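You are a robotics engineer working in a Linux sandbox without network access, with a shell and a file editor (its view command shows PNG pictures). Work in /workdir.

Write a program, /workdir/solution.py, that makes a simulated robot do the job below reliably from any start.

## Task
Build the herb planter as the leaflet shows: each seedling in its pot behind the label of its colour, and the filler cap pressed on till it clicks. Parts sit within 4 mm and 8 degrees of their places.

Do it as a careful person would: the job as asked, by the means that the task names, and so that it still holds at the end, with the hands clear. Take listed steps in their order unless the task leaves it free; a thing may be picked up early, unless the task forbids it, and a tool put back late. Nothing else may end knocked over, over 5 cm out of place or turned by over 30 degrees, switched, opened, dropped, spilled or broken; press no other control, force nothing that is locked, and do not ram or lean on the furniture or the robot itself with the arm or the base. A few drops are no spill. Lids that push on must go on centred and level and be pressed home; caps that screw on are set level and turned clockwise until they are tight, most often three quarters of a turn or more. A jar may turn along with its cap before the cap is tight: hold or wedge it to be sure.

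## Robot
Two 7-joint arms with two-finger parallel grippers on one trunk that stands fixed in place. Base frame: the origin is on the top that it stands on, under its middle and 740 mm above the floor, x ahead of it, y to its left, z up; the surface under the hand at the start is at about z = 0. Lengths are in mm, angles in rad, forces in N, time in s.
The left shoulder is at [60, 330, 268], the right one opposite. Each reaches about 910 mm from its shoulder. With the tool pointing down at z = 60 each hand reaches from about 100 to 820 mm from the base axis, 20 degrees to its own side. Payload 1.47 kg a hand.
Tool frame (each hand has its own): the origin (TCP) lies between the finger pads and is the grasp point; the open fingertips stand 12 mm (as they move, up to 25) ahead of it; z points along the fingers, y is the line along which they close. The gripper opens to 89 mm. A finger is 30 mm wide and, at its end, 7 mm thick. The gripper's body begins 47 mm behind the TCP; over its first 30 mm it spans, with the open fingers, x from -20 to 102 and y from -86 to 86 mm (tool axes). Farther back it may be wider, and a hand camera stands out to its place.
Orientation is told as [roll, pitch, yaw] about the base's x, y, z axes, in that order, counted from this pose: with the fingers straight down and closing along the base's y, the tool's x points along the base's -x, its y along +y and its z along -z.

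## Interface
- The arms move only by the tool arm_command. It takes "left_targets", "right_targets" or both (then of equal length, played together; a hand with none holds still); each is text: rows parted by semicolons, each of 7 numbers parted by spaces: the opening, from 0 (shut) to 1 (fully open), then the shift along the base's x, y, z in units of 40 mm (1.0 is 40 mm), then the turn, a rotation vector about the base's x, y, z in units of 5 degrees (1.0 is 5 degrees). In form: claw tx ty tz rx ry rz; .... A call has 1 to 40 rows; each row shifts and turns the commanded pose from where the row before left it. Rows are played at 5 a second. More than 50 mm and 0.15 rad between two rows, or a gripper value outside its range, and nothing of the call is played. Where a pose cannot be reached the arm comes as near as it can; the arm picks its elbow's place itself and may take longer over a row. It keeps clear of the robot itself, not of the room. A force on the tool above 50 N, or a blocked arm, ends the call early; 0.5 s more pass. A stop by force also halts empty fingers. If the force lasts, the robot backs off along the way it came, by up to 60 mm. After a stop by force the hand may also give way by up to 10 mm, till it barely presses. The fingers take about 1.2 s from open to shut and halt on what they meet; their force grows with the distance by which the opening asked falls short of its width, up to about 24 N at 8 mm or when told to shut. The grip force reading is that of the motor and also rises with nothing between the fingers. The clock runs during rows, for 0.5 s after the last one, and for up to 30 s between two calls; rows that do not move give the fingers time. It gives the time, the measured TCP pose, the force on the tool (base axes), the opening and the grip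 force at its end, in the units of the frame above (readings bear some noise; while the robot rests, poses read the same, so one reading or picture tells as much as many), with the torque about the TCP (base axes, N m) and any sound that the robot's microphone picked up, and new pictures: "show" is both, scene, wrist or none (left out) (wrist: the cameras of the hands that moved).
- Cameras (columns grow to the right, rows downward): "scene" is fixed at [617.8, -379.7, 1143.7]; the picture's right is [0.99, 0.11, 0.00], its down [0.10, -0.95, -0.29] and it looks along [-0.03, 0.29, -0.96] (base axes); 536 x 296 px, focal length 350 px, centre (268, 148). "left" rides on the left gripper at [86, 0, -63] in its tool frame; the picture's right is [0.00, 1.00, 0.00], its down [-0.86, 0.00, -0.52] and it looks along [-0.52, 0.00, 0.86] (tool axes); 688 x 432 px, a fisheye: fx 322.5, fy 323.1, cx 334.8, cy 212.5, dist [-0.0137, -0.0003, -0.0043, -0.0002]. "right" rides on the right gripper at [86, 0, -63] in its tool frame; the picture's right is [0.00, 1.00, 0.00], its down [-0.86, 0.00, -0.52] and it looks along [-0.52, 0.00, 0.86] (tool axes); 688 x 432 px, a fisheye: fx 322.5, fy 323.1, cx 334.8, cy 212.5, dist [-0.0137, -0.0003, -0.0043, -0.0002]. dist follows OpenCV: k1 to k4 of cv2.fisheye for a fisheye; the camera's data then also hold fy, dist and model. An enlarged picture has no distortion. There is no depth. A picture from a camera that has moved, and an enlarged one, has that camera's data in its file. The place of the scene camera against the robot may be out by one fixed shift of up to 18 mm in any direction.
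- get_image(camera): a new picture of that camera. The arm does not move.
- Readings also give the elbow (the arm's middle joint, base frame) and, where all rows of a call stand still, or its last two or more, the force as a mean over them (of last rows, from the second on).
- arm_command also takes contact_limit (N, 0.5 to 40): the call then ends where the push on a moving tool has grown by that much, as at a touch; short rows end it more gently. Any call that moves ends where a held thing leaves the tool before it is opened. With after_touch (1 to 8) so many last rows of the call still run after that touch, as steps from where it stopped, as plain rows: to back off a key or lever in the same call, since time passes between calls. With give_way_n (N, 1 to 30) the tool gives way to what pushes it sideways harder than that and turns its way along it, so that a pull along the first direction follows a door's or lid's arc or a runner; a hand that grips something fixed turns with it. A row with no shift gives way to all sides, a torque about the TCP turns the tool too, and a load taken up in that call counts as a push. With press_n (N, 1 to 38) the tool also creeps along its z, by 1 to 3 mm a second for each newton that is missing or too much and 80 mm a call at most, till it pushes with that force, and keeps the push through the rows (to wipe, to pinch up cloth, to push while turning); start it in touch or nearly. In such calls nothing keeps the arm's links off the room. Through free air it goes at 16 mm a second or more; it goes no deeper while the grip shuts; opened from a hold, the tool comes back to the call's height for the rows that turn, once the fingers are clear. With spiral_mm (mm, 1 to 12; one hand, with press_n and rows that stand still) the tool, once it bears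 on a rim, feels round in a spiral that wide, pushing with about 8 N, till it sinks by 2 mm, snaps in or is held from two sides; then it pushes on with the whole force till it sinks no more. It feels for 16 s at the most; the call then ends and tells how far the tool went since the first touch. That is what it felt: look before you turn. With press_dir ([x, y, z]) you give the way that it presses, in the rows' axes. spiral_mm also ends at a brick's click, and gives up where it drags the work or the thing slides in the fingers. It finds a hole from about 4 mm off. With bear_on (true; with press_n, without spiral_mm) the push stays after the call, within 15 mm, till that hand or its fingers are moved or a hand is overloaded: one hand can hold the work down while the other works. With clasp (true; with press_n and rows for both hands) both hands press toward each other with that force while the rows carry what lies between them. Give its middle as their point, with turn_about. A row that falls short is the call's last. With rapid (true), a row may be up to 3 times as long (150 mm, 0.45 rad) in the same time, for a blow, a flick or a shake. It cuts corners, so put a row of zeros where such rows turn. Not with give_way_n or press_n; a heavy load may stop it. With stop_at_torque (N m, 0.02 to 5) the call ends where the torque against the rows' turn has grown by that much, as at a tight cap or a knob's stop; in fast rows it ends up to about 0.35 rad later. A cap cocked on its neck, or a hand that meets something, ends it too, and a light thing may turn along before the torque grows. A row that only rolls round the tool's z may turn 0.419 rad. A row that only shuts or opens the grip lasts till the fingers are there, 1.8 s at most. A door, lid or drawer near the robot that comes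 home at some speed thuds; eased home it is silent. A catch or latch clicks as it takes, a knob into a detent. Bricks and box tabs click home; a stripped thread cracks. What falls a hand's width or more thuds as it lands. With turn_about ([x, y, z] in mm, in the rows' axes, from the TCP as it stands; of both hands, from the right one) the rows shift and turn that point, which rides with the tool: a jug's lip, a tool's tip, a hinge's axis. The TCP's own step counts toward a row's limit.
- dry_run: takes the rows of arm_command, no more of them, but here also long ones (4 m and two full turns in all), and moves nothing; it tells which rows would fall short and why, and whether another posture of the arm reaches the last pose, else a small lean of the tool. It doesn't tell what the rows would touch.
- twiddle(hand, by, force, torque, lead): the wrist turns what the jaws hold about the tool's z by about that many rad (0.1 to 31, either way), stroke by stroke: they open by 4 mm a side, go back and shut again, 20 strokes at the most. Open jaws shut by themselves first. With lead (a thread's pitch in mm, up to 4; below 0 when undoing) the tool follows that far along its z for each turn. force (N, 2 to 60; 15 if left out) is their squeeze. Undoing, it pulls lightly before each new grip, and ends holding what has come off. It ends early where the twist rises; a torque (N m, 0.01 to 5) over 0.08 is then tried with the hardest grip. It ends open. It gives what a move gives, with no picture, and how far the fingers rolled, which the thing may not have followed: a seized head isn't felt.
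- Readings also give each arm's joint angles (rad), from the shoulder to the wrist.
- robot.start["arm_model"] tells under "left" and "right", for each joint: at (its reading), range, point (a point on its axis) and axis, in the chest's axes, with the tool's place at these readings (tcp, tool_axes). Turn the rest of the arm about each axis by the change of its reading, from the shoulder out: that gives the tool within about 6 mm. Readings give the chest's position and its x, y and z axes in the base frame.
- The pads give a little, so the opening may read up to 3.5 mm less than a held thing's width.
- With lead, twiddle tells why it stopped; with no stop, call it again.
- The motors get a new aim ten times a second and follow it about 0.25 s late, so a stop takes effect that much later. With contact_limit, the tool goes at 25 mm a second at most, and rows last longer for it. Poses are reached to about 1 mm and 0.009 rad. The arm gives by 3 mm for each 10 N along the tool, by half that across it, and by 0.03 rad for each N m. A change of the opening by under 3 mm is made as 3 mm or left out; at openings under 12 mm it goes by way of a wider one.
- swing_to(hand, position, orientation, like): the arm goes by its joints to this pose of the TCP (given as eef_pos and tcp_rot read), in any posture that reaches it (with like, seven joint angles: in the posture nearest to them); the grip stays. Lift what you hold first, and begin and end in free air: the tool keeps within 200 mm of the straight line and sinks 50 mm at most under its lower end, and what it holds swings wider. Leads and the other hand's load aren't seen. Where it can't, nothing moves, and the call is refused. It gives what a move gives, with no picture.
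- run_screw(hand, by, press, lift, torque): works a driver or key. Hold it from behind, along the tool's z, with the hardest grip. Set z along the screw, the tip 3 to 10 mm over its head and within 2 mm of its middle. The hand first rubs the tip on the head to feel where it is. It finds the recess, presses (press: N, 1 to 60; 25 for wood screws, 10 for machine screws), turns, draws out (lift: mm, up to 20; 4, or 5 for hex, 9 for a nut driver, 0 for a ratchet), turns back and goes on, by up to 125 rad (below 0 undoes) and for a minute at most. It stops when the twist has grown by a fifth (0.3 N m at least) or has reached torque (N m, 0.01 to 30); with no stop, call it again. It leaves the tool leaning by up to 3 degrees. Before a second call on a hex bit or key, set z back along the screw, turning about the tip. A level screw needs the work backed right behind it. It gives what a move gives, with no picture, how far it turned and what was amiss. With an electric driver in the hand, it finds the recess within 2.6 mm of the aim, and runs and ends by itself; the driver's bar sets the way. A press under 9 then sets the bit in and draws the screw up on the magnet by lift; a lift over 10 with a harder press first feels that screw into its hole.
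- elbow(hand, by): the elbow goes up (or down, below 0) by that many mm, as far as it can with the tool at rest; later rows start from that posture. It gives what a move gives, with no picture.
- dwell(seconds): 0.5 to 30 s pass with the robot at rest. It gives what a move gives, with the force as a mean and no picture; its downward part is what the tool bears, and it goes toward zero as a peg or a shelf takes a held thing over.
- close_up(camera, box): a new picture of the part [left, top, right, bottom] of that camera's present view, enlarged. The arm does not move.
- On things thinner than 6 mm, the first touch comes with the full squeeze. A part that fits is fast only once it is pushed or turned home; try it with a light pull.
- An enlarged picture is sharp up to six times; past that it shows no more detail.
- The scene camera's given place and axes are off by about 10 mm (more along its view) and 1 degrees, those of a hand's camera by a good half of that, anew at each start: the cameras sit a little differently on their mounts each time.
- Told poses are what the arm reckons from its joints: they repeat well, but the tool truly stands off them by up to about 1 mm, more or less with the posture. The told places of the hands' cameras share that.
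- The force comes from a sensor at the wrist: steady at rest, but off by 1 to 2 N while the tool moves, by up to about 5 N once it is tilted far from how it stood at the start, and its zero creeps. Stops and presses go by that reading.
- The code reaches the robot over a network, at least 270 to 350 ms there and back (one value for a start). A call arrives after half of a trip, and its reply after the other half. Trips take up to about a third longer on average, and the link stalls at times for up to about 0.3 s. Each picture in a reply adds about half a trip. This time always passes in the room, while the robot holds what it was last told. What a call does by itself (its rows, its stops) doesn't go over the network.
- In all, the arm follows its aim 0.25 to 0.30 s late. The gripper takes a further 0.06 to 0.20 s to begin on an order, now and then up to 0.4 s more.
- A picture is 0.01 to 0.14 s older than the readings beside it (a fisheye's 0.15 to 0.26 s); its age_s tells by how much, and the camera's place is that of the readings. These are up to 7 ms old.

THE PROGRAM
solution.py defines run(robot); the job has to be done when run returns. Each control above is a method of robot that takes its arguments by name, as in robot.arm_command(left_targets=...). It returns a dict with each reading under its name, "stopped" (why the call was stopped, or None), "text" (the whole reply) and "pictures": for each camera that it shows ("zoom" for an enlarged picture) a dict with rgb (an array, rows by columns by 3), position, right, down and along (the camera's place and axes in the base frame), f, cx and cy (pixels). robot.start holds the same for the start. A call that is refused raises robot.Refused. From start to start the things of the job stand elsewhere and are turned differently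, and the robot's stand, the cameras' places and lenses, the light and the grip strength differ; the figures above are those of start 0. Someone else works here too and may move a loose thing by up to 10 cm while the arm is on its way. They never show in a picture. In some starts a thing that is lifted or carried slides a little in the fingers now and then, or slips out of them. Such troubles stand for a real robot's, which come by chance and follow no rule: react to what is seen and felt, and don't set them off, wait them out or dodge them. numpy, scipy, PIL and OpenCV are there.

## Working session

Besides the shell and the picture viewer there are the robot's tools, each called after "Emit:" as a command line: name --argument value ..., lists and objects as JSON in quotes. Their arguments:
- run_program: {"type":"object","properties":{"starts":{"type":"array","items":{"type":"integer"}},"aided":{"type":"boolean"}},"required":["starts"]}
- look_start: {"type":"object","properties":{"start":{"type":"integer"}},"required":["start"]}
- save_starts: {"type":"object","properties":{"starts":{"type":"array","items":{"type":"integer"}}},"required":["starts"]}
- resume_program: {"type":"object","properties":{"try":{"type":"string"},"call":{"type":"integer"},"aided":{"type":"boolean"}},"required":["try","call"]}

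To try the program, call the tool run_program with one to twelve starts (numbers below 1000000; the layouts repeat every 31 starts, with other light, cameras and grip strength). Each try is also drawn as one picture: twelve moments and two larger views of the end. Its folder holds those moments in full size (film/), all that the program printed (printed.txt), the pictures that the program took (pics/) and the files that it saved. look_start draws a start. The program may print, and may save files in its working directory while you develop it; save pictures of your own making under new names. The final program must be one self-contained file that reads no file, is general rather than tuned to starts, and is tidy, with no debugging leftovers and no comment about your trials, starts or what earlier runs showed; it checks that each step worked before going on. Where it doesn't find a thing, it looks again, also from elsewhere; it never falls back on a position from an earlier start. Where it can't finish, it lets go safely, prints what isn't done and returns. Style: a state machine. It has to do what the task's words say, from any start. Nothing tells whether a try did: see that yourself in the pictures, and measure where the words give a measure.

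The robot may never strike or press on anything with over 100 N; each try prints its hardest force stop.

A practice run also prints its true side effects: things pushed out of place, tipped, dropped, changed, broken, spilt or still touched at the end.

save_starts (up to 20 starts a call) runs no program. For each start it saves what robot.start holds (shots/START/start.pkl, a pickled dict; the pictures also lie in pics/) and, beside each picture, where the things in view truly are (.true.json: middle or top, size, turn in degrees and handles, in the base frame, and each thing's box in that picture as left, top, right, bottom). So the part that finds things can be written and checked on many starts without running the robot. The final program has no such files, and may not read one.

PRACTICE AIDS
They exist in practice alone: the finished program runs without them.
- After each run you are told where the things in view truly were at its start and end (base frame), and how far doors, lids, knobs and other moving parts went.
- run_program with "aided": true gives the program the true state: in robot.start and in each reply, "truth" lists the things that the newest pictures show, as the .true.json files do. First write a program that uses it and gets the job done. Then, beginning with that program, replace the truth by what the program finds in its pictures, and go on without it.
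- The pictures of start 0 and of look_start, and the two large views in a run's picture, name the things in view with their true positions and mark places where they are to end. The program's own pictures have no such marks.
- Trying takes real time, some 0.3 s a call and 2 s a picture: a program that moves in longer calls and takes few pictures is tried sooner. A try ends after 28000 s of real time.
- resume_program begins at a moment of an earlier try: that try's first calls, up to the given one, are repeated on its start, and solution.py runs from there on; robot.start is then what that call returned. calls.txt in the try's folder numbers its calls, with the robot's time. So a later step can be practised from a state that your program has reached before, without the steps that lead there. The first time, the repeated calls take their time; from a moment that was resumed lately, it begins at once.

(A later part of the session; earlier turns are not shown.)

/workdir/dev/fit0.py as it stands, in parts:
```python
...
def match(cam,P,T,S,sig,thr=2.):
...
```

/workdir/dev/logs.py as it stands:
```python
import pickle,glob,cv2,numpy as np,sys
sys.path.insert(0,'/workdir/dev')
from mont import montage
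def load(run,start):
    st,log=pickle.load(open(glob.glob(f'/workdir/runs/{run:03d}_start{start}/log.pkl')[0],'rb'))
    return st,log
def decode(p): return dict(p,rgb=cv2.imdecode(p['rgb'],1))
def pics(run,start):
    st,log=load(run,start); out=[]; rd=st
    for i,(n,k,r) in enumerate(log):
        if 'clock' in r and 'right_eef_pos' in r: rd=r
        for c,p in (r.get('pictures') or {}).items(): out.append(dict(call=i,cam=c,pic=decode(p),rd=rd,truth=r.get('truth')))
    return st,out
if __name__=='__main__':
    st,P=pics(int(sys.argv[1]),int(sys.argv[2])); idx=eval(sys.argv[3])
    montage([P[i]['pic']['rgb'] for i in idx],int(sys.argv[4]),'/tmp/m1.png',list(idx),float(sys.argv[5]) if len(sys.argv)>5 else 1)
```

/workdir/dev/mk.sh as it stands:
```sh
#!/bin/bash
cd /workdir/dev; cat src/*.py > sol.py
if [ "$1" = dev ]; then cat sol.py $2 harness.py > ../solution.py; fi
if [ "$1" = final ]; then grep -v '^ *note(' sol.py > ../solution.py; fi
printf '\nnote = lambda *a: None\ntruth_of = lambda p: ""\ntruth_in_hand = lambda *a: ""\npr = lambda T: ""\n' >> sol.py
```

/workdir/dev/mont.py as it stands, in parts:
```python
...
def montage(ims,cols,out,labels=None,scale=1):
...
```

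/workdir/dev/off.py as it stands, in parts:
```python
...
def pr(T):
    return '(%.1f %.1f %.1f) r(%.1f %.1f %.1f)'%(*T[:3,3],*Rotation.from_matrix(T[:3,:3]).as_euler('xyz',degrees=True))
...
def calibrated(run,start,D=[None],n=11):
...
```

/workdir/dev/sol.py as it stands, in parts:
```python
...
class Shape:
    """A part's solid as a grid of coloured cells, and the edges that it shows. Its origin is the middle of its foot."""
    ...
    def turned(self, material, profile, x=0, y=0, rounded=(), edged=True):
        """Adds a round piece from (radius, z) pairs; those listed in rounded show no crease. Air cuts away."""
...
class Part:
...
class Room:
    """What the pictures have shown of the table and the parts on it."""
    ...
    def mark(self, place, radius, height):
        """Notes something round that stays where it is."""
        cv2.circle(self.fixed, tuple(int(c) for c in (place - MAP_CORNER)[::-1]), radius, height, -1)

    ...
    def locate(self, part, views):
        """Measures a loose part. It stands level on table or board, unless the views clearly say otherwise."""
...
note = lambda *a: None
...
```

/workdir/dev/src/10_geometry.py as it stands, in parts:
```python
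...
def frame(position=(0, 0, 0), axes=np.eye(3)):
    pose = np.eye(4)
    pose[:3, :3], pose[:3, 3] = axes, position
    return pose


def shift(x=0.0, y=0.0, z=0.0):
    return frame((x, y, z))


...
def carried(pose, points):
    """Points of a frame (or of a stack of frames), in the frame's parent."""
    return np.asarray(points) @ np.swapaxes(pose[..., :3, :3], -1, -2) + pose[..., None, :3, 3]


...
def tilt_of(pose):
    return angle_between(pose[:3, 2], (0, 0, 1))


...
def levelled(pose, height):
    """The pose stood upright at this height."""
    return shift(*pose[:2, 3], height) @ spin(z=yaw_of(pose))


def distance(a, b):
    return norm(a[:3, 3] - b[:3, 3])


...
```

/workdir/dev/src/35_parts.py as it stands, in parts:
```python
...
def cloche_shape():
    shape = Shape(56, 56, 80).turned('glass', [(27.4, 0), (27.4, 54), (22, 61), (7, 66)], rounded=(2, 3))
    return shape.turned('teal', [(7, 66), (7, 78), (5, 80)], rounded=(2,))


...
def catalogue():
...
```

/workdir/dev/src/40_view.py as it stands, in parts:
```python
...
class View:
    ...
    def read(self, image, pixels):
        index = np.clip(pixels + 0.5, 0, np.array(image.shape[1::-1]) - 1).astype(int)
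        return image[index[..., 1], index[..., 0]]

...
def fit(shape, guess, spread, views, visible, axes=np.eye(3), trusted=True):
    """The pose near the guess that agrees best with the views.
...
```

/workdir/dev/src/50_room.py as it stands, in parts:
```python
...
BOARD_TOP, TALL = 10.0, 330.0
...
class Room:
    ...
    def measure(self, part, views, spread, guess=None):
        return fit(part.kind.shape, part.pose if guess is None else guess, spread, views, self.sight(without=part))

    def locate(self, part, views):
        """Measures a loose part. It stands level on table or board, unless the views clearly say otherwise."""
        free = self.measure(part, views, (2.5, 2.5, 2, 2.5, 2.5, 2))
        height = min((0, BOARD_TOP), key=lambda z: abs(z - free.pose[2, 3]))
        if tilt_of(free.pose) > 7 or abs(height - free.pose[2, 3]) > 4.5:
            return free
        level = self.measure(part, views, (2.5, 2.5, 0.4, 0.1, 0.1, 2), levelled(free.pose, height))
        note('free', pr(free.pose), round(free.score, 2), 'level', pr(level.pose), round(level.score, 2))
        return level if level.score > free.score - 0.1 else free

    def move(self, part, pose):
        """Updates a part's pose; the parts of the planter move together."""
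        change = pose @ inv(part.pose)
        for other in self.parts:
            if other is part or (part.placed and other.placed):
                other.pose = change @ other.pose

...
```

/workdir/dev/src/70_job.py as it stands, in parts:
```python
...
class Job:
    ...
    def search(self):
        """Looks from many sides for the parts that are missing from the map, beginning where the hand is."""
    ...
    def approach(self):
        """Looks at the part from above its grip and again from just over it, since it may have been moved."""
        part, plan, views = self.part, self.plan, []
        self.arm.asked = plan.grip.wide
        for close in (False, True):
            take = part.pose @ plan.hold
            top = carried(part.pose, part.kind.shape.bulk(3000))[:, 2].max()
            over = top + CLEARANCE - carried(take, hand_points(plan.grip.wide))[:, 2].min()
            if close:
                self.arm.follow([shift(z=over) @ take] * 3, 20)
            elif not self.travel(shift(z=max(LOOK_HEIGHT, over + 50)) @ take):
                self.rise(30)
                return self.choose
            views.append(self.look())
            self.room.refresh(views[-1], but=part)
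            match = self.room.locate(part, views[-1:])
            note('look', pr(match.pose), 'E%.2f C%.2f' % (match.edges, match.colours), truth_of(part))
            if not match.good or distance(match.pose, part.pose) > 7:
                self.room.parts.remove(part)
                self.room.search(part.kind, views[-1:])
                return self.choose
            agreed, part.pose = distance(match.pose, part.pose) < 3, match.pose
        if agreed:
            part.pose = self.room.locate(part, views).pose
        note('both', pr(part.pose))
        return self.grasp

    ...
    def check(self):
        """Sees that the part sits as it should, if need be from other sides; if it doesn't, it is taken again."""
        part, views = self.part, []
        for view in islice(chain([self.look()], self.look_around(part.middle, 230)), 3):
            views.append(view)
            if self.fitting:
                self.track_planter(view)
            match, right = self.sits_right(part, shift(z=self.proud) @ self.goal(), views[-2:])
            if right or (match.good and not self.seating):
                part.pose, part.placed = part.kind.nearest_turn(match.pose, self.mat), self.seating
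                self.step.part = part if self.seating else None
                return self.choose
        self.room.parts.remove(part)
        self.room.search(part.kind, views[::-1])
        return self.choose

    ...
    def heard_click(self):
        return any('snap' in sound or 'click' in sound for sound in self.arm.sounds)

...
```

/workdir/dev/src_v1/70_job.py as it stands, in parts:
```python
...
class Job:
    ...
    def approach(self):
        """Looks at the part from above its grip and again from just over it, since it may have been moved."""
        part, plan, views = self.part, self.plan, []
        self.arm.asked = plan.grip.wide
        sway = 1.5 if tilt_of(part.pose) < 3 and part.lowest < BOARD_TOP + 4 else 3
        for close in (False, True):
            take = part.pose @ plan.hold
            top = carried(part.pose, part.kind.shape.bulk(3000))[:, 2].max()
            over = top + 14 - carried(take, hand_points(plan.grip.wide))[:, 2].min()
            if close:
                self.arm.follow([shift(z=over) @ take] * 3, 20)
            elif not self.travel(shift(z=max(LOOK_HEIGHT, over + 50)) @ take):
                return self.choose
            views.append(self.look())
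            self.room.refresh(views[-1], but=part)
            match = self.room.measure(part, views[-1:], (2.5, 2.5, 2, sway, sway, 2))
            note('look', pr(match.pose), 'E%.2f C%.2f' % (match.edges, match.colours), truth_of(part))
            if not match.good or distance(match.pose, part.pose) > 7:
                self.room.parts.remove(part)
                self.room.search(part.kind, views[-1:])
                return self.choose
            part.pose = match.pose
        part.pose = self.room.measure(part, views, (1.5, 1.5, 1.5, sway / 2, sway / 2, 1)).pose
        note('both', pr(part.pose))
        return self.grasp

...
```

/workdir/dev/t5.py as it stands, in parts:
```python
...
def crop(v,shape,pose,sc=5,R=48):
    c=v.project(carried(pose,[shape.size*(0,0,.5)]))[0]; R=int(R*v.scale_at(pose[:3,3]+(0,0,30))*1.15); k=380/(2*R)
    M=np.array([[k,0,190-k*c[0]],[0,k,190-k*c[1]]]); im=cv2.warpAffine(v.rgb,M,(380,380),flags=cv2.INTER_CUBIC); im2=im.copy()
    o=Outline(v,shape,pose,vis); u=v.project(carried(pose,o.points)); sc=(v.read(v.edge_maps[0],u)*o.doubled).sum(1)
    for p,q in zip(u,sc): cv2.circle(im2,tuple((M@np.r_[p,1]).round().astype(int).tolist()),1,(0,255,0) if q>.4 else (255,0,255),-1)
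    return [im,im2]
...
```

```bash
cd /workdir/dev && python - <<'EOF'
def sub(f,a,b,n=1):
    s=open('/workdir/dev/src/'+f).read(); assert s.count(a)>=1,(f,a); assert n==0 or s.count(a)==n,(f,a,s.count(a)); open('/workdir/dev/src/'+f,'w').write(s.replace(a,b))
sub('70_job.py','''            if right or (match.good and not self.seating):
''','''            if right or (match.good and not self.seating) or (self.step is self.steps[-1] and self.heard_click()):
''')
EOF
./mk.sh; cat > d5.py <<'EOF'
from off import *
import re
K=catalogue()
for run,s in ((10,11),(10,2),(10,7)):
    arms,V,m=calibrated(run,s); R=Room(arms['right'],arms['left'])
    for y in (-119,-24,71): R.mark(np.array([692,y]),9,26)
    R.mark(np.array([765,26]),9,26)
    tr=open(f'/workdir/runs/{run:03d}_start{s}/trace.txt').read().split('\n'); kind=None
    for l in tr:
        mm=re.match(r'\[ *(\d+) +\d+s p(\d+)\] (.*)',l)
        if not mm: continue
        p=int(mm[2])-1; t=mm[3]
        if t.startswith('plan '): kind=re.match(r'plan ([a-z ]+?) \[',t)[1]; vs=[]
        if t.startswith('look') and 'truth' in t and V[p].arm is arms['right']:
            c=np.array(eval(re.search(r'truth (\[.*?\])',t)[1])); g=re.match(r'look \((.*?)\) r\((.*?)\)',t)
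            P=frame([float(x) for x in g[1].split()],Rotation.from_euler('xyz',[float(x) for x in g[2].split()],degrees=True).as_matrix())
            part=Part(K[kind],P); vs.append(V[p])
            if len(vs)==2:
                old=part.middle-c; a=R.locate(part,vs[1:]); b=R.locate(part,vs)
                print(s,'%-16s'%kind,'old',old.round(1),'close',(Part(K[kind],a.pose).middle-c).round(1),'both',(Part(K[kind],b.pose).middle-c).round(1),'tilt %.1f'%tilt_of(b.pose),t[-7:],'E%.2f'%b.edges)
EOF
python d5.py
```

```text
11 trough           old [ 5.2 -0.7  0.9] close [ 6.4  0.  -0.7] both [ 0.4  0.1 -0.7] tilt 0.0  tilt 0 E0.80
11 deck             old [-0.   0.1 -0.3] close [ 0.   0.1 -0.3] both [ 0.1  0.2 -0.3] tilt 0.1  tilt 0 E0.72
11 pot              old [-0.2  0.3 -0.6] close [-0.2  0.2 -0.5] both [-0.   0.3 -0.4] tilt 0.1  tilt 0 E0.74
11 pot              old [ 0.1  0.2 -0.4] close [ 0.1  0.2 -0.4] both [ 0.   0.1 -0.5] tilt 0.1  tilt 0 E0.74
11 pot              old [ 0.1  0.3 -0.5] close [ 0.   0.2 -0.4] both [ 0.   0.2 -0.5] tilt 0.1  tilt 0 E0.73
11 green seedling   old [-0.8 -0.3 -1.2] close [-0.4 -0.  -0.2] both [-0.2 -0.1 -0.2] tilt 0.0  tilt 0 E0.81
11 purple seedling  old [-1.   0.3 -1. ] close [-0.5  0.3 -0.2] both [-0.6  0.3 -0.3] tilt 0.0  tilt 0 E0.85
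11 yellow seedling  old [-0.5  0.1 -0.7] close [-0.2  0.2 -0.1] both [-0.3  0.2 -0.2] tilt 0.0  tilt 0 E0.82
11 cloche           old [0.8 0.4 1. ] close [0.3 0.4 0.3] both [0.3 0.4 0.3] tilt 0.1  tilt 0 E0.57
11 cloche           old [0.4 1.9 2.3] close [0.2 1.2 0.5] both [0.  1.  0.6] tilt 0.0  tilt 0 E0.58
11 cloche           old [1.4 2.6 1.6] close [0.2 0.9 0.5] both [0.4 1.  0.6] tilt 0.0  tilt 0 E0.51
11 green label      old [ 0.2 -1.  -1.3] close [ 0.1  0.3 -0.1] both [ 0.1  0.3 -0.2] tilt 0.0  tilt 0 E0.58
11 purple label     old [ 0.  -2.  -1.3] close [-0.2 -0.2 -0.1] both [ 0.8 -4.9 -4.2] tilt 9.4  tilt 0 E0.68
11 purple label     old [-0.1  3.  -1.9] close [ 0.   2.3 -1.4] both [ 0.1  1.9 -1. ] tilt 5.9  tilt 5 E0.51
11 yellow label     old [-0.  -0.7 -2.6] close [-0.   0.4 -0.1] both [-0.1  0.2 -0.3] tilt 0.0  tilt 0 E0.63
11 gauge            old [-0.   0.1 -1.7] close [-0.1 -0.1 -0. ] both [ 0. -0. -0.] tilt 0.0  tilt 0 E0.62
11 cap              old [-0.9 -0.1 -1.2] close [-0.6 -0.1 -0.6] both [-0.5 -0.1 -0.6] tilt 0.0  tilt 0 E0.84
2 trough           old [ 4.4 -2.   0.1] close [ 4.7 -2.   0.1] both [ 0.4 -1.4 -1. ] tilt 0.2  tilt 0 E0.74
2 deck             old [ 1.  -1.7 -0.3] close [ 1.  -1.7 -0.3] both [ 0.9 -1.7 -0.4] tilt 0.3  tilt 0 E0.69
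2 pot              old [ 1.1 -1.5 -0. ] close [ 1.1 -1.5 -0.1] both [ 1.  -1.5 -0.1] tilt 0.0  tilt 0 E0.73
2 pot              old [ 1.1 -1.7 -0.2] close [ 1.  -1.7 -0.2] both [ 1.1 -1.6 -0.1] tilt 0.1  tilt 0 E0.71
2 pot              old [-91.4 -12.6   1.2] close [-91.5 -14.1  -0.1] both [-93.3 -11.6  -0.2] tilt 0.0  tilt 0 E0.33
2 pot              old [ 0.9 -1.2  0.1] close [ 0.9 -1.2  0.1] both [ 1.  -1.2  0.1] tilt 0.1  tilt 0 E0.73
2 green seedling   old [-0.1 -2.5 -1.9] close [ 0.3 -2.  -0.6] both [ 0.2 -2.  -0.7] tilt 0.1  tilt 0 E0.81
2 purple seedling  old [-0.6 -1.3 -1.8] close [-0.  -1.3 -0.5] both [-0.2 -1.4 -0.8] tilt 0.0  tilt 0 E0.81
2 yellow seedling  old [-0.1 -1.4 -2. ] close [ 0.5 -1.6 -0.4] both [ 0.4 -1.6 -0.6] tilt 0.0  tilt 0 E0.80
2 cloche           old [2.  0.6 3.2] close [ 1.3 -0.8  0.6] both [ 1.5 -0.6  0.9] tilt 0.0  tilt 0 E0.55
2 cloche           old [-1.2 -0.2 -1.8] close [ 1.5 -0.8  0.4] both [ 1.6 -0.9  0.4] tilt 0.1  tilt 0 E0.53
2 cloche           old [ 1.4 -1.9  2.1] close [ 1.5 -1.9  2.1] both [ 1.4 -1.7  2.1] tilt 0.5  tilt 0 E0.54
2 cloche           old [2.4 2.1 2.1] close [ 0.5 -4.1 -0.7] both [1.5 0.2 1. ] tilt 0.0  tilt 0 E0.48
2 green label      old [ 0.8  1.7 -0.4] close [0.7 0.2 0. ] both [ 0.7 -0.9  0.8] tilt 0.0  tilt 0 E0.56
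2 purple label     old [ 1.1  2.5 -0. ] close [0.9 0.7 0.1] both [ 1.  -1.   0.7] tilt 0.1  tilt 0 E0.52
2 yellow label     old [0.6 2.1 0.1] close [0.6 0.3 0.2] both [ 0.7 -0.4  0.5] tilt 0.0  tilt 0 E0.58
2 gauge            old [ 1.1 -1.5 -0.3] close [ 0.7 -1.1  0. ] both [ 0.7 -1.2 -0. ] tilt 0.1  tilt 0 E0.58
2 cap              old [ 0.5 -1.4 -0.1] close [ 0.5 -1.4 -0.3] both [ 0.4 -1.3 -0.3] tilt 0.0  tilt 0 E0.77
7 trough           old [-0.6  0.7 -0.2] close [-0.9  1.2 -0.8] both [-0.4  0.  -0.5] tilt 3.8  tilt 3 E0.78
7 deck             old [-0.3  0.1 -0.3] close [-0.2  0.2 -0.7] both [-0.2  0.1 -0.8] tilt 0.4  tilt 0 E0.72
7 pot              old [ 0.1 -0.1 -0.6] close [ 0.4  0.1 -0.8] both [ 0.1 -0.1 -1.2] tilt 0.0  tilt 0 E0.71
7 pot              old [ 0.  -0.1 -0.6] close [ 0.3  0.1 -0.8] both [ 0. -0. -1.] tilt 0.0  tilt 0 E0.72
7 pot              old [-0.6  0.1 -0.6] close [-0.4  0.2 -0.8] both [-0.5  0.  -1. ] tilt 0.0  tilt 0 E0.74
7 green seedling   old [-0.5 -0.1 -1.4] close [ 0.2  0.  -0.5] both [-0.1  0.1 -0.7] tilt 0.1  tilt 0 E0.81
7 purple seedling  old [-1.3  0.6 -1. ] close [-0.8  0.7 -0.4] both [-0.9  0.6 -0.5] tilt 0.1  tilt 0 E0.84
7 yellow seedling  old [-0.2 -0.2 -0.8] close [ 0.2 -0.2 -0.2] both [ 0.1 -0.2 -0.3] tilt 0.0  tilt 0 E0.79
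7 cloche           old [ 0.6 -0.9 -2.1] close [0.6 1.4 0. ] both [0.6 1.2 0.3] tilt 0.1  tilt 0 E0.60
7 cloche           old [1.3 3.  2.7] close [0.7 1.9 0.2] both [0.3 1.2 0.1] tilt 0.0  tilt 0 E0.56
7 cloche           old [1.8 0.3 1.6] close [ 1.   0.4 -0. ] both [ 0.7  0.4 -0.1] tilt 0.1  tilt 0 E0.63
```

```bash
cd /workdir/dev && python - <<'EOF'
def sub(f,a,b,n=1):
    s=open('/workdir/dev/src/'+f).read(); assert s.count(a)>=1,(f,a); assert n==0 or s.count(a)==n,(f,a,s.count(a)); open('/workdir/dev/src/'+f,'w').write(s.replace(a,b))
s=open('/workdir/dev/src/50_room.py').read()
a=s.index('    def locate('); b=s.index('    def move(self, part, pose)')
s=s[:a]+'''    def locate(self, part, views):
        """Measures a loose part. A small one that is nearly level on table or board is taken to stand flat on it."""
        free = self.measure(part, views, (2.5, 2.5, 2, 2.5, 2.5, 2))
        for pose in (part.pose, free.pose) if part.kind.shape.size[0] < 100 else ():
            height = min((0, BOARD_TOP), key=lambda z: abs(z - pose[2, 3]))
            if tilt_of(pose) < 7 and abs(height - pose[2, 3]) < 4.5:
                flat = self.measure(part, views, (2.5, 2.5, 0.4, 0.1, 0.1, 2), levelled(pose, height))
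                note('free', pr(free.pose), round(free.score, 2), 'flat', pr(flat.pose), round(flat.score, 2))
                if flat.edges > 0.5 or flat.score > free.score - 0.08:
                    return flat
        return free

'''+s[b:]
open('/workdir/dev/src/50_room.py','w').write(s)
sub('70_job.py','''            agreed, part.pose = distance(match.pose, part.pose) < 3, match.pose
        if agreed:
            part.pose = self.room.locate(part, views).pose
''','''            part.pose = match.pose
        part.pose = self.room.locate(part, views).pose
''')
sub('70_job.py','distance(match.pose, part.pose) > 7:','distance(match.pose, part.pose) > 9:')
EOF
./mk.sh; cat > d6.py <<'EOF'
from off import *
from t5 import crop
import re,pickle
K=catalogue(); data=[]
for run,s,g in ((10,11,(0,.2,0)),(10,2,(1,-1.5,0)),(10,7,(0,0,0)),(9,11,(0,.2,0))):
    arms,V,m=calibrated(run,s)
    tr=open(f'/workdir/runs/{run:03d}_start{s}/trace.txt').read().split('\n'); kind=None
    for l in tr:
        mm=re.match(r'\[ *(\d+) +\d+s p(\d+)\] (.*)',l)
        if not mm: continue
        p=int(mm[2])-1; t=mm[3]
        if t.startswith('plan '): kind=re.match(r'plan ([a-z ]+?) \[',t)[1]
        if t.startswith('look') and kind=='cloche' and t.endswith('tilt 0') and V[p].arm is arms['right']:
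            c=np.array(eval(re.search(r'truth (\[.*?\])',t)[1]))
            if c[2]<55 and c[0]<200: data.append((V[p],shift(*(c-(0,0,40)+g))))
if __name__=='__main__':
    print(len(data)); ims=[]
    for v,P in data[1::2][:8]: ims+=crop(v,K['cloche'].shape,P,R=44)
    montage(ims,4,'/tmp/m1.png')
EOF
python d6.py
```

```text
18
```

View /tmp/m1.png

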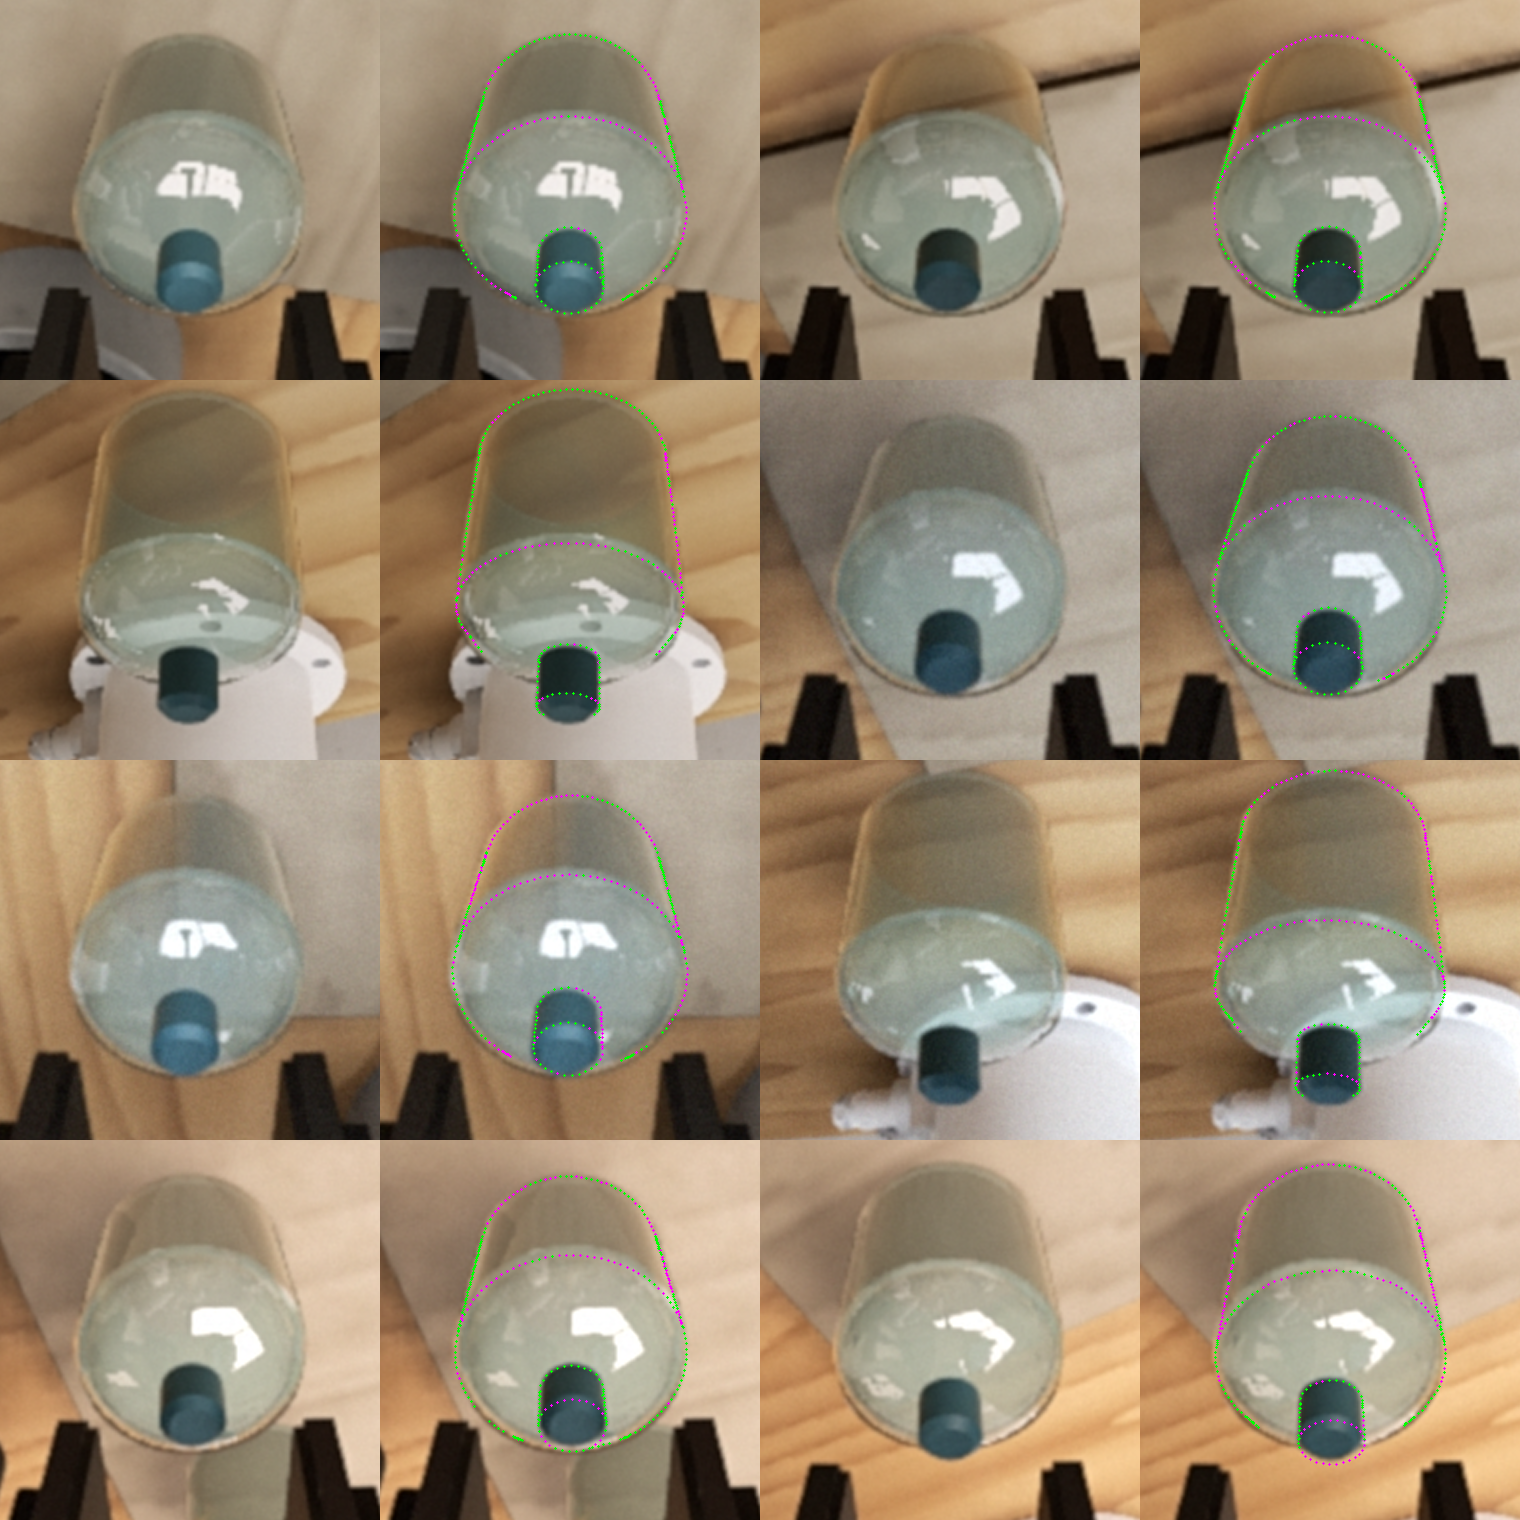

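```bash
cd /workdir/dev && cat > d7.py <<'EOF'
from d6 import *
def mk(r,zs,zk,zt):
    shape = Shape(56, 56, 80).turned('glass', [(r, 0), (r, zs), (22, 61), (7, zk)], rounded=(2, 3))
    return shape.turned('teal', [(7, zk), (7, zt), (5, 80)], rounded=(2,))
for prm in [(27.4,54,66,78),(27.4,52,66,78),(27.4,51,66,78),(27.4,53,66,78),(27.1,52,66,78),(27.7,52,66,78),(27.4,52,65.5,78),(27.4,52,66,77.3),(27.4,52,66.5,78.5)]:
    S=mk(*prm); E=[];D=[];F=[]
    for v,P in data:
        mm=fit(S,P,(2.5,2.5,.4,.1,.1,.5),[v],vis); E.append(mm.edges); d=mm.pose[:3,3]-P[:3,3]; u=(v.eye-P[:3,3])[:2]; u/=norm(u); D.append([d[:2]@u,d[0]*u[1]-d[1]*u[0],d[2]])
        mm=fit(S,P,(2.5,2.5,2,2.5,2.5,.5),[v],vis); d=carried(mm.pose,[(0,0,40)])[0]-carried(P,[(0,0,40)])[0]; F.append([d[:2]@u,d[2],tilt_of(mm.pose)])
    print(prm,'E %.3f'%np.mean(E),np.mean(D,0),np.std(D,0),'free',np.mean(F,0),np.std(F,0))
EOF
python d7.py
```

```text
(27.4, 54, 66, 78) E 0.557 [ 0.82 -0.16  0.26] [0.4  0.27 0.22] free [-0.2  -0.18  1.07] [1.63 1.43 0.53]
(27.4, 52, 66, 78) E 0.600 [ 0.76 -0.12  0.24] [0.46 0.31 0.21] free [1.12 1.6  0.71] [0.85 1.27 0.68]
(27.4, 51, 66, 78) E 0.608 [ 0.55 -0.13  0.15] [0.34 0.33 0.21] free [0.62 0.33 0.66] [0.43 0.89 0.33]
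(27.4, 53, 66, 78) E 0.580 [ 0.82 -0.16  0.27] [0.49 0.3  0.31] free [0.99 1.35 0.86] [1.47 1.45 0.55]
(27.1, 52, 66, 78) E 0.574 [ 1.15 -0.17  0.36] [0.45 0.33 0.23] free [1.46 1.88 0.72] [0.97 1.2  0.51]
(27.7, 52, 66, 78) E 0.622 [ 0.41 -0.08  0.12] [0.41 0.3  0.21] free [0.67 0.77 0.46] [0.57 0.92 0.27]
(27.4, 52, 65.5, 78) E 0.589 [ 0.74 -0.12  0.21] [0.47 0.32 0.24] free [1.25 1.62 0.55] [0.68 1.3  0.26]
(27.4, 52, 66, 77.3) E 0.597 [ 0.73 -0.13  0.47] [0.52 0.3  0.23] free [1.33 2.16 0.64] [1.05 1.29 0.62]
(27.4, 52, 66.5, 78.5) E 0.608 [ 0.75 -0.12  0.04] [0.4  0.32 0.26] free [1.04 1.07 0.6 ] [0.56 1.32 0.31]
```

```bash
cd /workdir/dev && sed -i 's/^for prm in .*/for prm in [(27.7,51,66,78),(28,51,66,78),(28,52,66,78),(27.8,51.3,66,78.3),(27.8,50.5,66,78),(27.8,51.3,66.5,78.3)]:/' d7.py && python d7.py
```

```text
(27.7, 51, 66, 78) E 0.619 [ 0.16 -0.09 -0.  ] [0.33 0.32 0.24] free [-0.05 -0.05  0.82] [0.65 1.13 0.64]
(28, 51, 66, 78) E 0.623 [-0.17 -0.03 -0.06] [0.31 0.3  0.24] free [-0.48 -0.61  0.75] [0.57 1.11 0.26]
(28, 52, 66, 78) E 0.629 [ 0.07 -0.01 -0.09] [0.34 0.3  0.24] free [-0.03 -0.03  0.7 ] [0.48 0.74 0.72]
(27.8, 51.3, 66, 78.3) E 0.616 [ 0.14 -0.06  0.02] [0.36 0.31 0.23] free [-0.08 -0.29  0.65] [0.58 1.26 0.29]
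(27.8, 50.5, 66, 78) E 0.611 [-0.12 -0.08 -0.09] [0.38 0.32 0.21] free [-0.45 -0.58  0.89] [0.61 1.07 0.43]
(27.8, 51.3, 66.5, 78.3) E 0.626 [ 0.13 -0.06 -0.09] [0.35 0.31 0.26] free [-0.07 -0.31  0.66] [0.58 1.25 0.29]
```

```bash
cd /workdir/dev && sed -i "s/\[(27.4, 0), (27.4, 54), (22, 61), (7, 66)\]/[(28, 0), (28, 52), (22, 61), (7, 66)]/" src/35_parts.py && grep -n "28, 52" src/35_parts.py && ./mk.sh dev && python -c "import ast;ast.parse(open('/workdir/solution.py').read())"
```

```text
42:    shape = Shape(56, 56, 80).turned('glass', [(28, 0), (28, 52), (22, 61), (7, 66)], rounded=(2, 3))
```

Emit:
run_program --starts '[7,0,14]' --aided true

```text
start 7: the program ran to its end; ended at 938 s after 485 calls; force stops 0; side effects: hp cap on the floor; picture: runs/013_start7/film.png
truly, at the start (base frame, mm): glazed trough middle [398.0, -188.0, 33.0], turned -74.0 degrees; planter deck middle [430.0, 41.0, 32.0], turned 0.0 degrees; clay herb pot middle [225.0, 71.0, 30.0], turned 0.0 degrees; sweet basil seedling middle [620.0, -24.0, 44.0], turned 0.0 degrees; sweet basil label middle [692.0, -119.0, 31.0], turned 0.0 degrees; herb cloche middle [95.0, 155.0, 44.0], turned -78.0 degrees; clay herb pot middle [225.0, -24.0, 30.0], turned 0.0 degrees; red perilla seedling middle [620.0, -119.0, 44.0], turned 0.0 degrees; red perilla label middle [692.0, 71.0, 31.0], turned 0.0 degrees; herb cloche middle [115.0, -24.0, 50.0], turned 0.0 degrees; clay herb pot middle [225.0, -119.0, 30.0], turned 0.0 degrees; golden marjoram seedling middle [620.0, 71.0, 44.0], turned 0.0 degrees; golden marjoram label middle [692.0, -24.0, 31.0], turned 0.0 degrees; herb cloche middle [115.0, -119.0, 50.0], turned 0.0 degrees; water gauge middle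 [765.0, 26.0, 48.0], turned 0.0 degrees; filler cap middle [717.0, -71.0, 20.0], turned 7.0 degrees
truly, at the end (base frame, mm): glazed trough middle [435.0, -273.0, 25.0], turned 0.0 degrees; planter deck middle [435.0, -272.0, 52.0], turned 0.0 degrees; clay herb pot middle [340.0, -257.0, 42.0], turned 0.0 degrees; sweet basil seedling middle [340.0, -257.0, 60.0], turned -1.0 degrees; sweet basil label middle [340.0, -309.0, 69.0], turned 0.0 degrees; herb cloche middle [481.0, -258.0, 88.0], turned -80.0 degrees; clay herb pot middle [410.0, -258.0, 42.0], turned 0.0 degrees; red perilla seedling middle [411.0, -258.0, 60.0], turned 1.0 degrees; red perilla label middle [410.0, -303.0, 63.0], turned 0.0 degrees; herb cloche middle [340.0, -258.0, 88.0], turned 0.0 degrees; clay herb pot middle [481.0, -258.0, 42.0], turned -1.0 degrees; golden marjoram seedling middle [481.0, -259.0, 60.0], turned 0.0 degrees; golden marjoram label middle [480.0, -310.0, 69.0], turned 0.0 degrees; herb cloche middle [411.0, -257.0, 88.0], turned -2.0 degrees; water gauge middle [540.0, -247.0, 58.0], turned 0.0 degrees; filler cap middle [529.0, -698.0, -730.0], turned -61.0 degrees
Cannot go on: no cap is to be seen
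Not done: cap, the cap's click
calls 485 clock 937.6 cpu 109

start 0: the program ran to its end; ended at 764 s after 394 calls; force stops 0; side effects: none; picture: runs/013_start0/film.png
truly, at the start (base frame, mm): glazed trough middle [418.0, -192.0, 33.0], turned 99.0 degrees; planter deck middle [430.0, 41.0, 32.0], turned 0.0 degrees; clay herb pot middle [225.0, 71.0, 30.0], turned 0.0 degrees; sweet basil seedling middle [620.0, -24.0, 44.0], turned 0.0 degrees; sweet basil label middle [692.0, -119.0, 31.0], turned 0.0 degrees; herb cloche middle [148.0, 98.0, 50.0], turned 40.0 degrees; clay herb pot middle [225.0, -24.0, 30.0], turned 0.0 degrees; red perilla seedling middle [620.0, -119.0, 44.0], turned 0.0 degrees; red perilla label middle [692.0, 71.0, 31.0], turned 0.0 degrees; herb cloche middle [115.0, -24.0, 50.0], turned 0.0 degrees; clay herb pot middle [225.0, -119.0, 30.0], turned 0.0 degrees; golden marjoram seedling middle [620.0, 71.0, 44.0], turned 0.0 degrees; golden marjoram label middle [692.0, -24.0, 31.0], turned 0.0 degrees; herb cloche middle [115.0, -119.0, 50.0], turned 0.0 degrees; water gauge middle [765.0, 26.0, 48.0], turned 0.0 degrees; filler cap middle [765.0, -74.0, 20.0], turned 0.0 degrees
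truly, at the end (base frame, mm): glazed trough middle [432.0, -277.0, 25.0], turned 0.0 degrees; planter deck middle [433.0, -277.0, 52.0], turned 0.0 degrees; clay herb pot middle [339.0, -263.0, 42.0], turned 0.0 degrees; sweet basil seedling middle [339.0, -263.0, 60.0], turned 0.0 degrees; sweet basil label middle [338.0, -316.0, 69.0], turned 0.0 degrees; herb cloche middle [339.0, -263.0, 88.0], turned 41.0 degrees; clay herb pot middle [408.0, -263.0, 42.0], turned 0.0 degrees; red perilla seedling middle [408.0, -263.0, 60.0], turned 1.0 degrees; red perilla label middle [408.0, -314.0, 69.0], turned 0.0 degrees; herb cloche middle [409.0, -262.0, 88.0], turned 0.0 degrees; clay herb pot middle [478.0, -263.0, 42.0], turned 0.0 degrees; golden marjoram seedling middle [477.0, -263.0, 60.0], turned -2.0 degrees; golden marjoram label middle [478.0, -313.0, 69.0], turned 0.0 degrees; herb cloche middle [479.0, -263.0, 88.0], turned 0.0 degrees; water gauge middle [536.0, -251.0, 58.0], turned 0.0 degrees; filler cap middle [537.0, -299.0, 62.0], turned -45.0 degrees
The herb planter is built.
calls 394 clock 763.4 cpu 86

start 14: the program ran to its end; ended at 775 s after 418 calls; force stops 0; side effects: none; picture: runs/013_start14/film.png
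truly, at the start (base frame, mm): glazed trough middle [430.0, -96.0, 35.0], turned 0.0 degrees; planter deck middle [430.0, 41.0, 32.0], turned 0.0 degrees; clay herb pot middle [225.0, 71.0, 30.0], turned 0.0 degrees; sweet basil seedling middle [620.0, -24.0, 44.0], turned 0.0 degrees; sweet basil label middle [692.0, -119.0, 31.0], turned 0.0 degrees; herb cloche middle [86.0, 224.0, 28.0], turned 114.0 degrees; clay herb pot middle [225.0, -24.0, 30.0], turned 0.0 degrees; red perilla seedling middle [620.0, -119.0, 44.0], turned 0.0 degrees; red perilla label middle [692.0, 71.0, 31.0], turned 0.0 degrees; herb cloche middle [115.0, -24.0, 50.0], turned 0.0 degrees; clay herb pot middle [225.0, -119.0, 30.0], turned 0.0 degrees; golden marjoram seedling middle [621.0, 85.0, 44.0], turned 71.0 degrees; golden marjoram label middle [692.0, -24.0, 31.0], turned 0.0 degrees; herb cloche middle [115.0, -119.0, 50.0], turned 0.0 degrees; water gauge middle [765.0, 26.0, 48.0], turned 0.0 degrees; filler cap middle [749.0, -75.0, 20.0], turned -171.0 degrees
truly, at the end (base frame, mm): glazed trough middle [436.0, -285.0, 25.0], turned 0.0 degrees; planter deck middle [437.0, -286.0, 52.0], turned 0.0 degrees; clay herb pot middle [343.0, -272.0, 42.0], turned 1.0 degrees; sweet basil seedling middle [342.0, -272.0, 60.0], turned 1.0 degrees; sweet basil label middle [692.0, -119.0, 31.0], turned 0.0 degrees; herb cloche middle [86.0, 224.0, 28.0], turned 114.0 degrees; clay herb pot middle [412.0, -272.0, 42.0], turned 0.0 degrees; red perilla seedling middle [412.0, -273.0, 60.0], turned -1.0 degrees; red perilla label middle [692.0, 71.0, 31.0], turned 0.0 degrees; herb cloche middle [343.0, -271.0, 88.0], turned -2.0 degrees; clay herb pot middle [482.0, -272.0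, 42.0], turned 1.0 degrees; golden marjoram seedling middle [482.0, -273.0, 60.0], turned 71.0 degrees; golden marjoram label middle [692.0, -24.0, 31.0], turned 0.0 degrees; herb cloche middle [413.0, -273.0, 88.0], turned 0.0 degrees; water gauge middle [765.0, 26.0, 48.0], turned 0.0 degrees; filler cap middle [749.0, -75.0, 20.0], turned -171.0 degrees
Cannot go on: the cloche cannot be taken where it lies
Not done: cloche, green label, purple label, yellow label, gauge, cap, the cap's click
calls 418 clock 775.1 cpu 111
```

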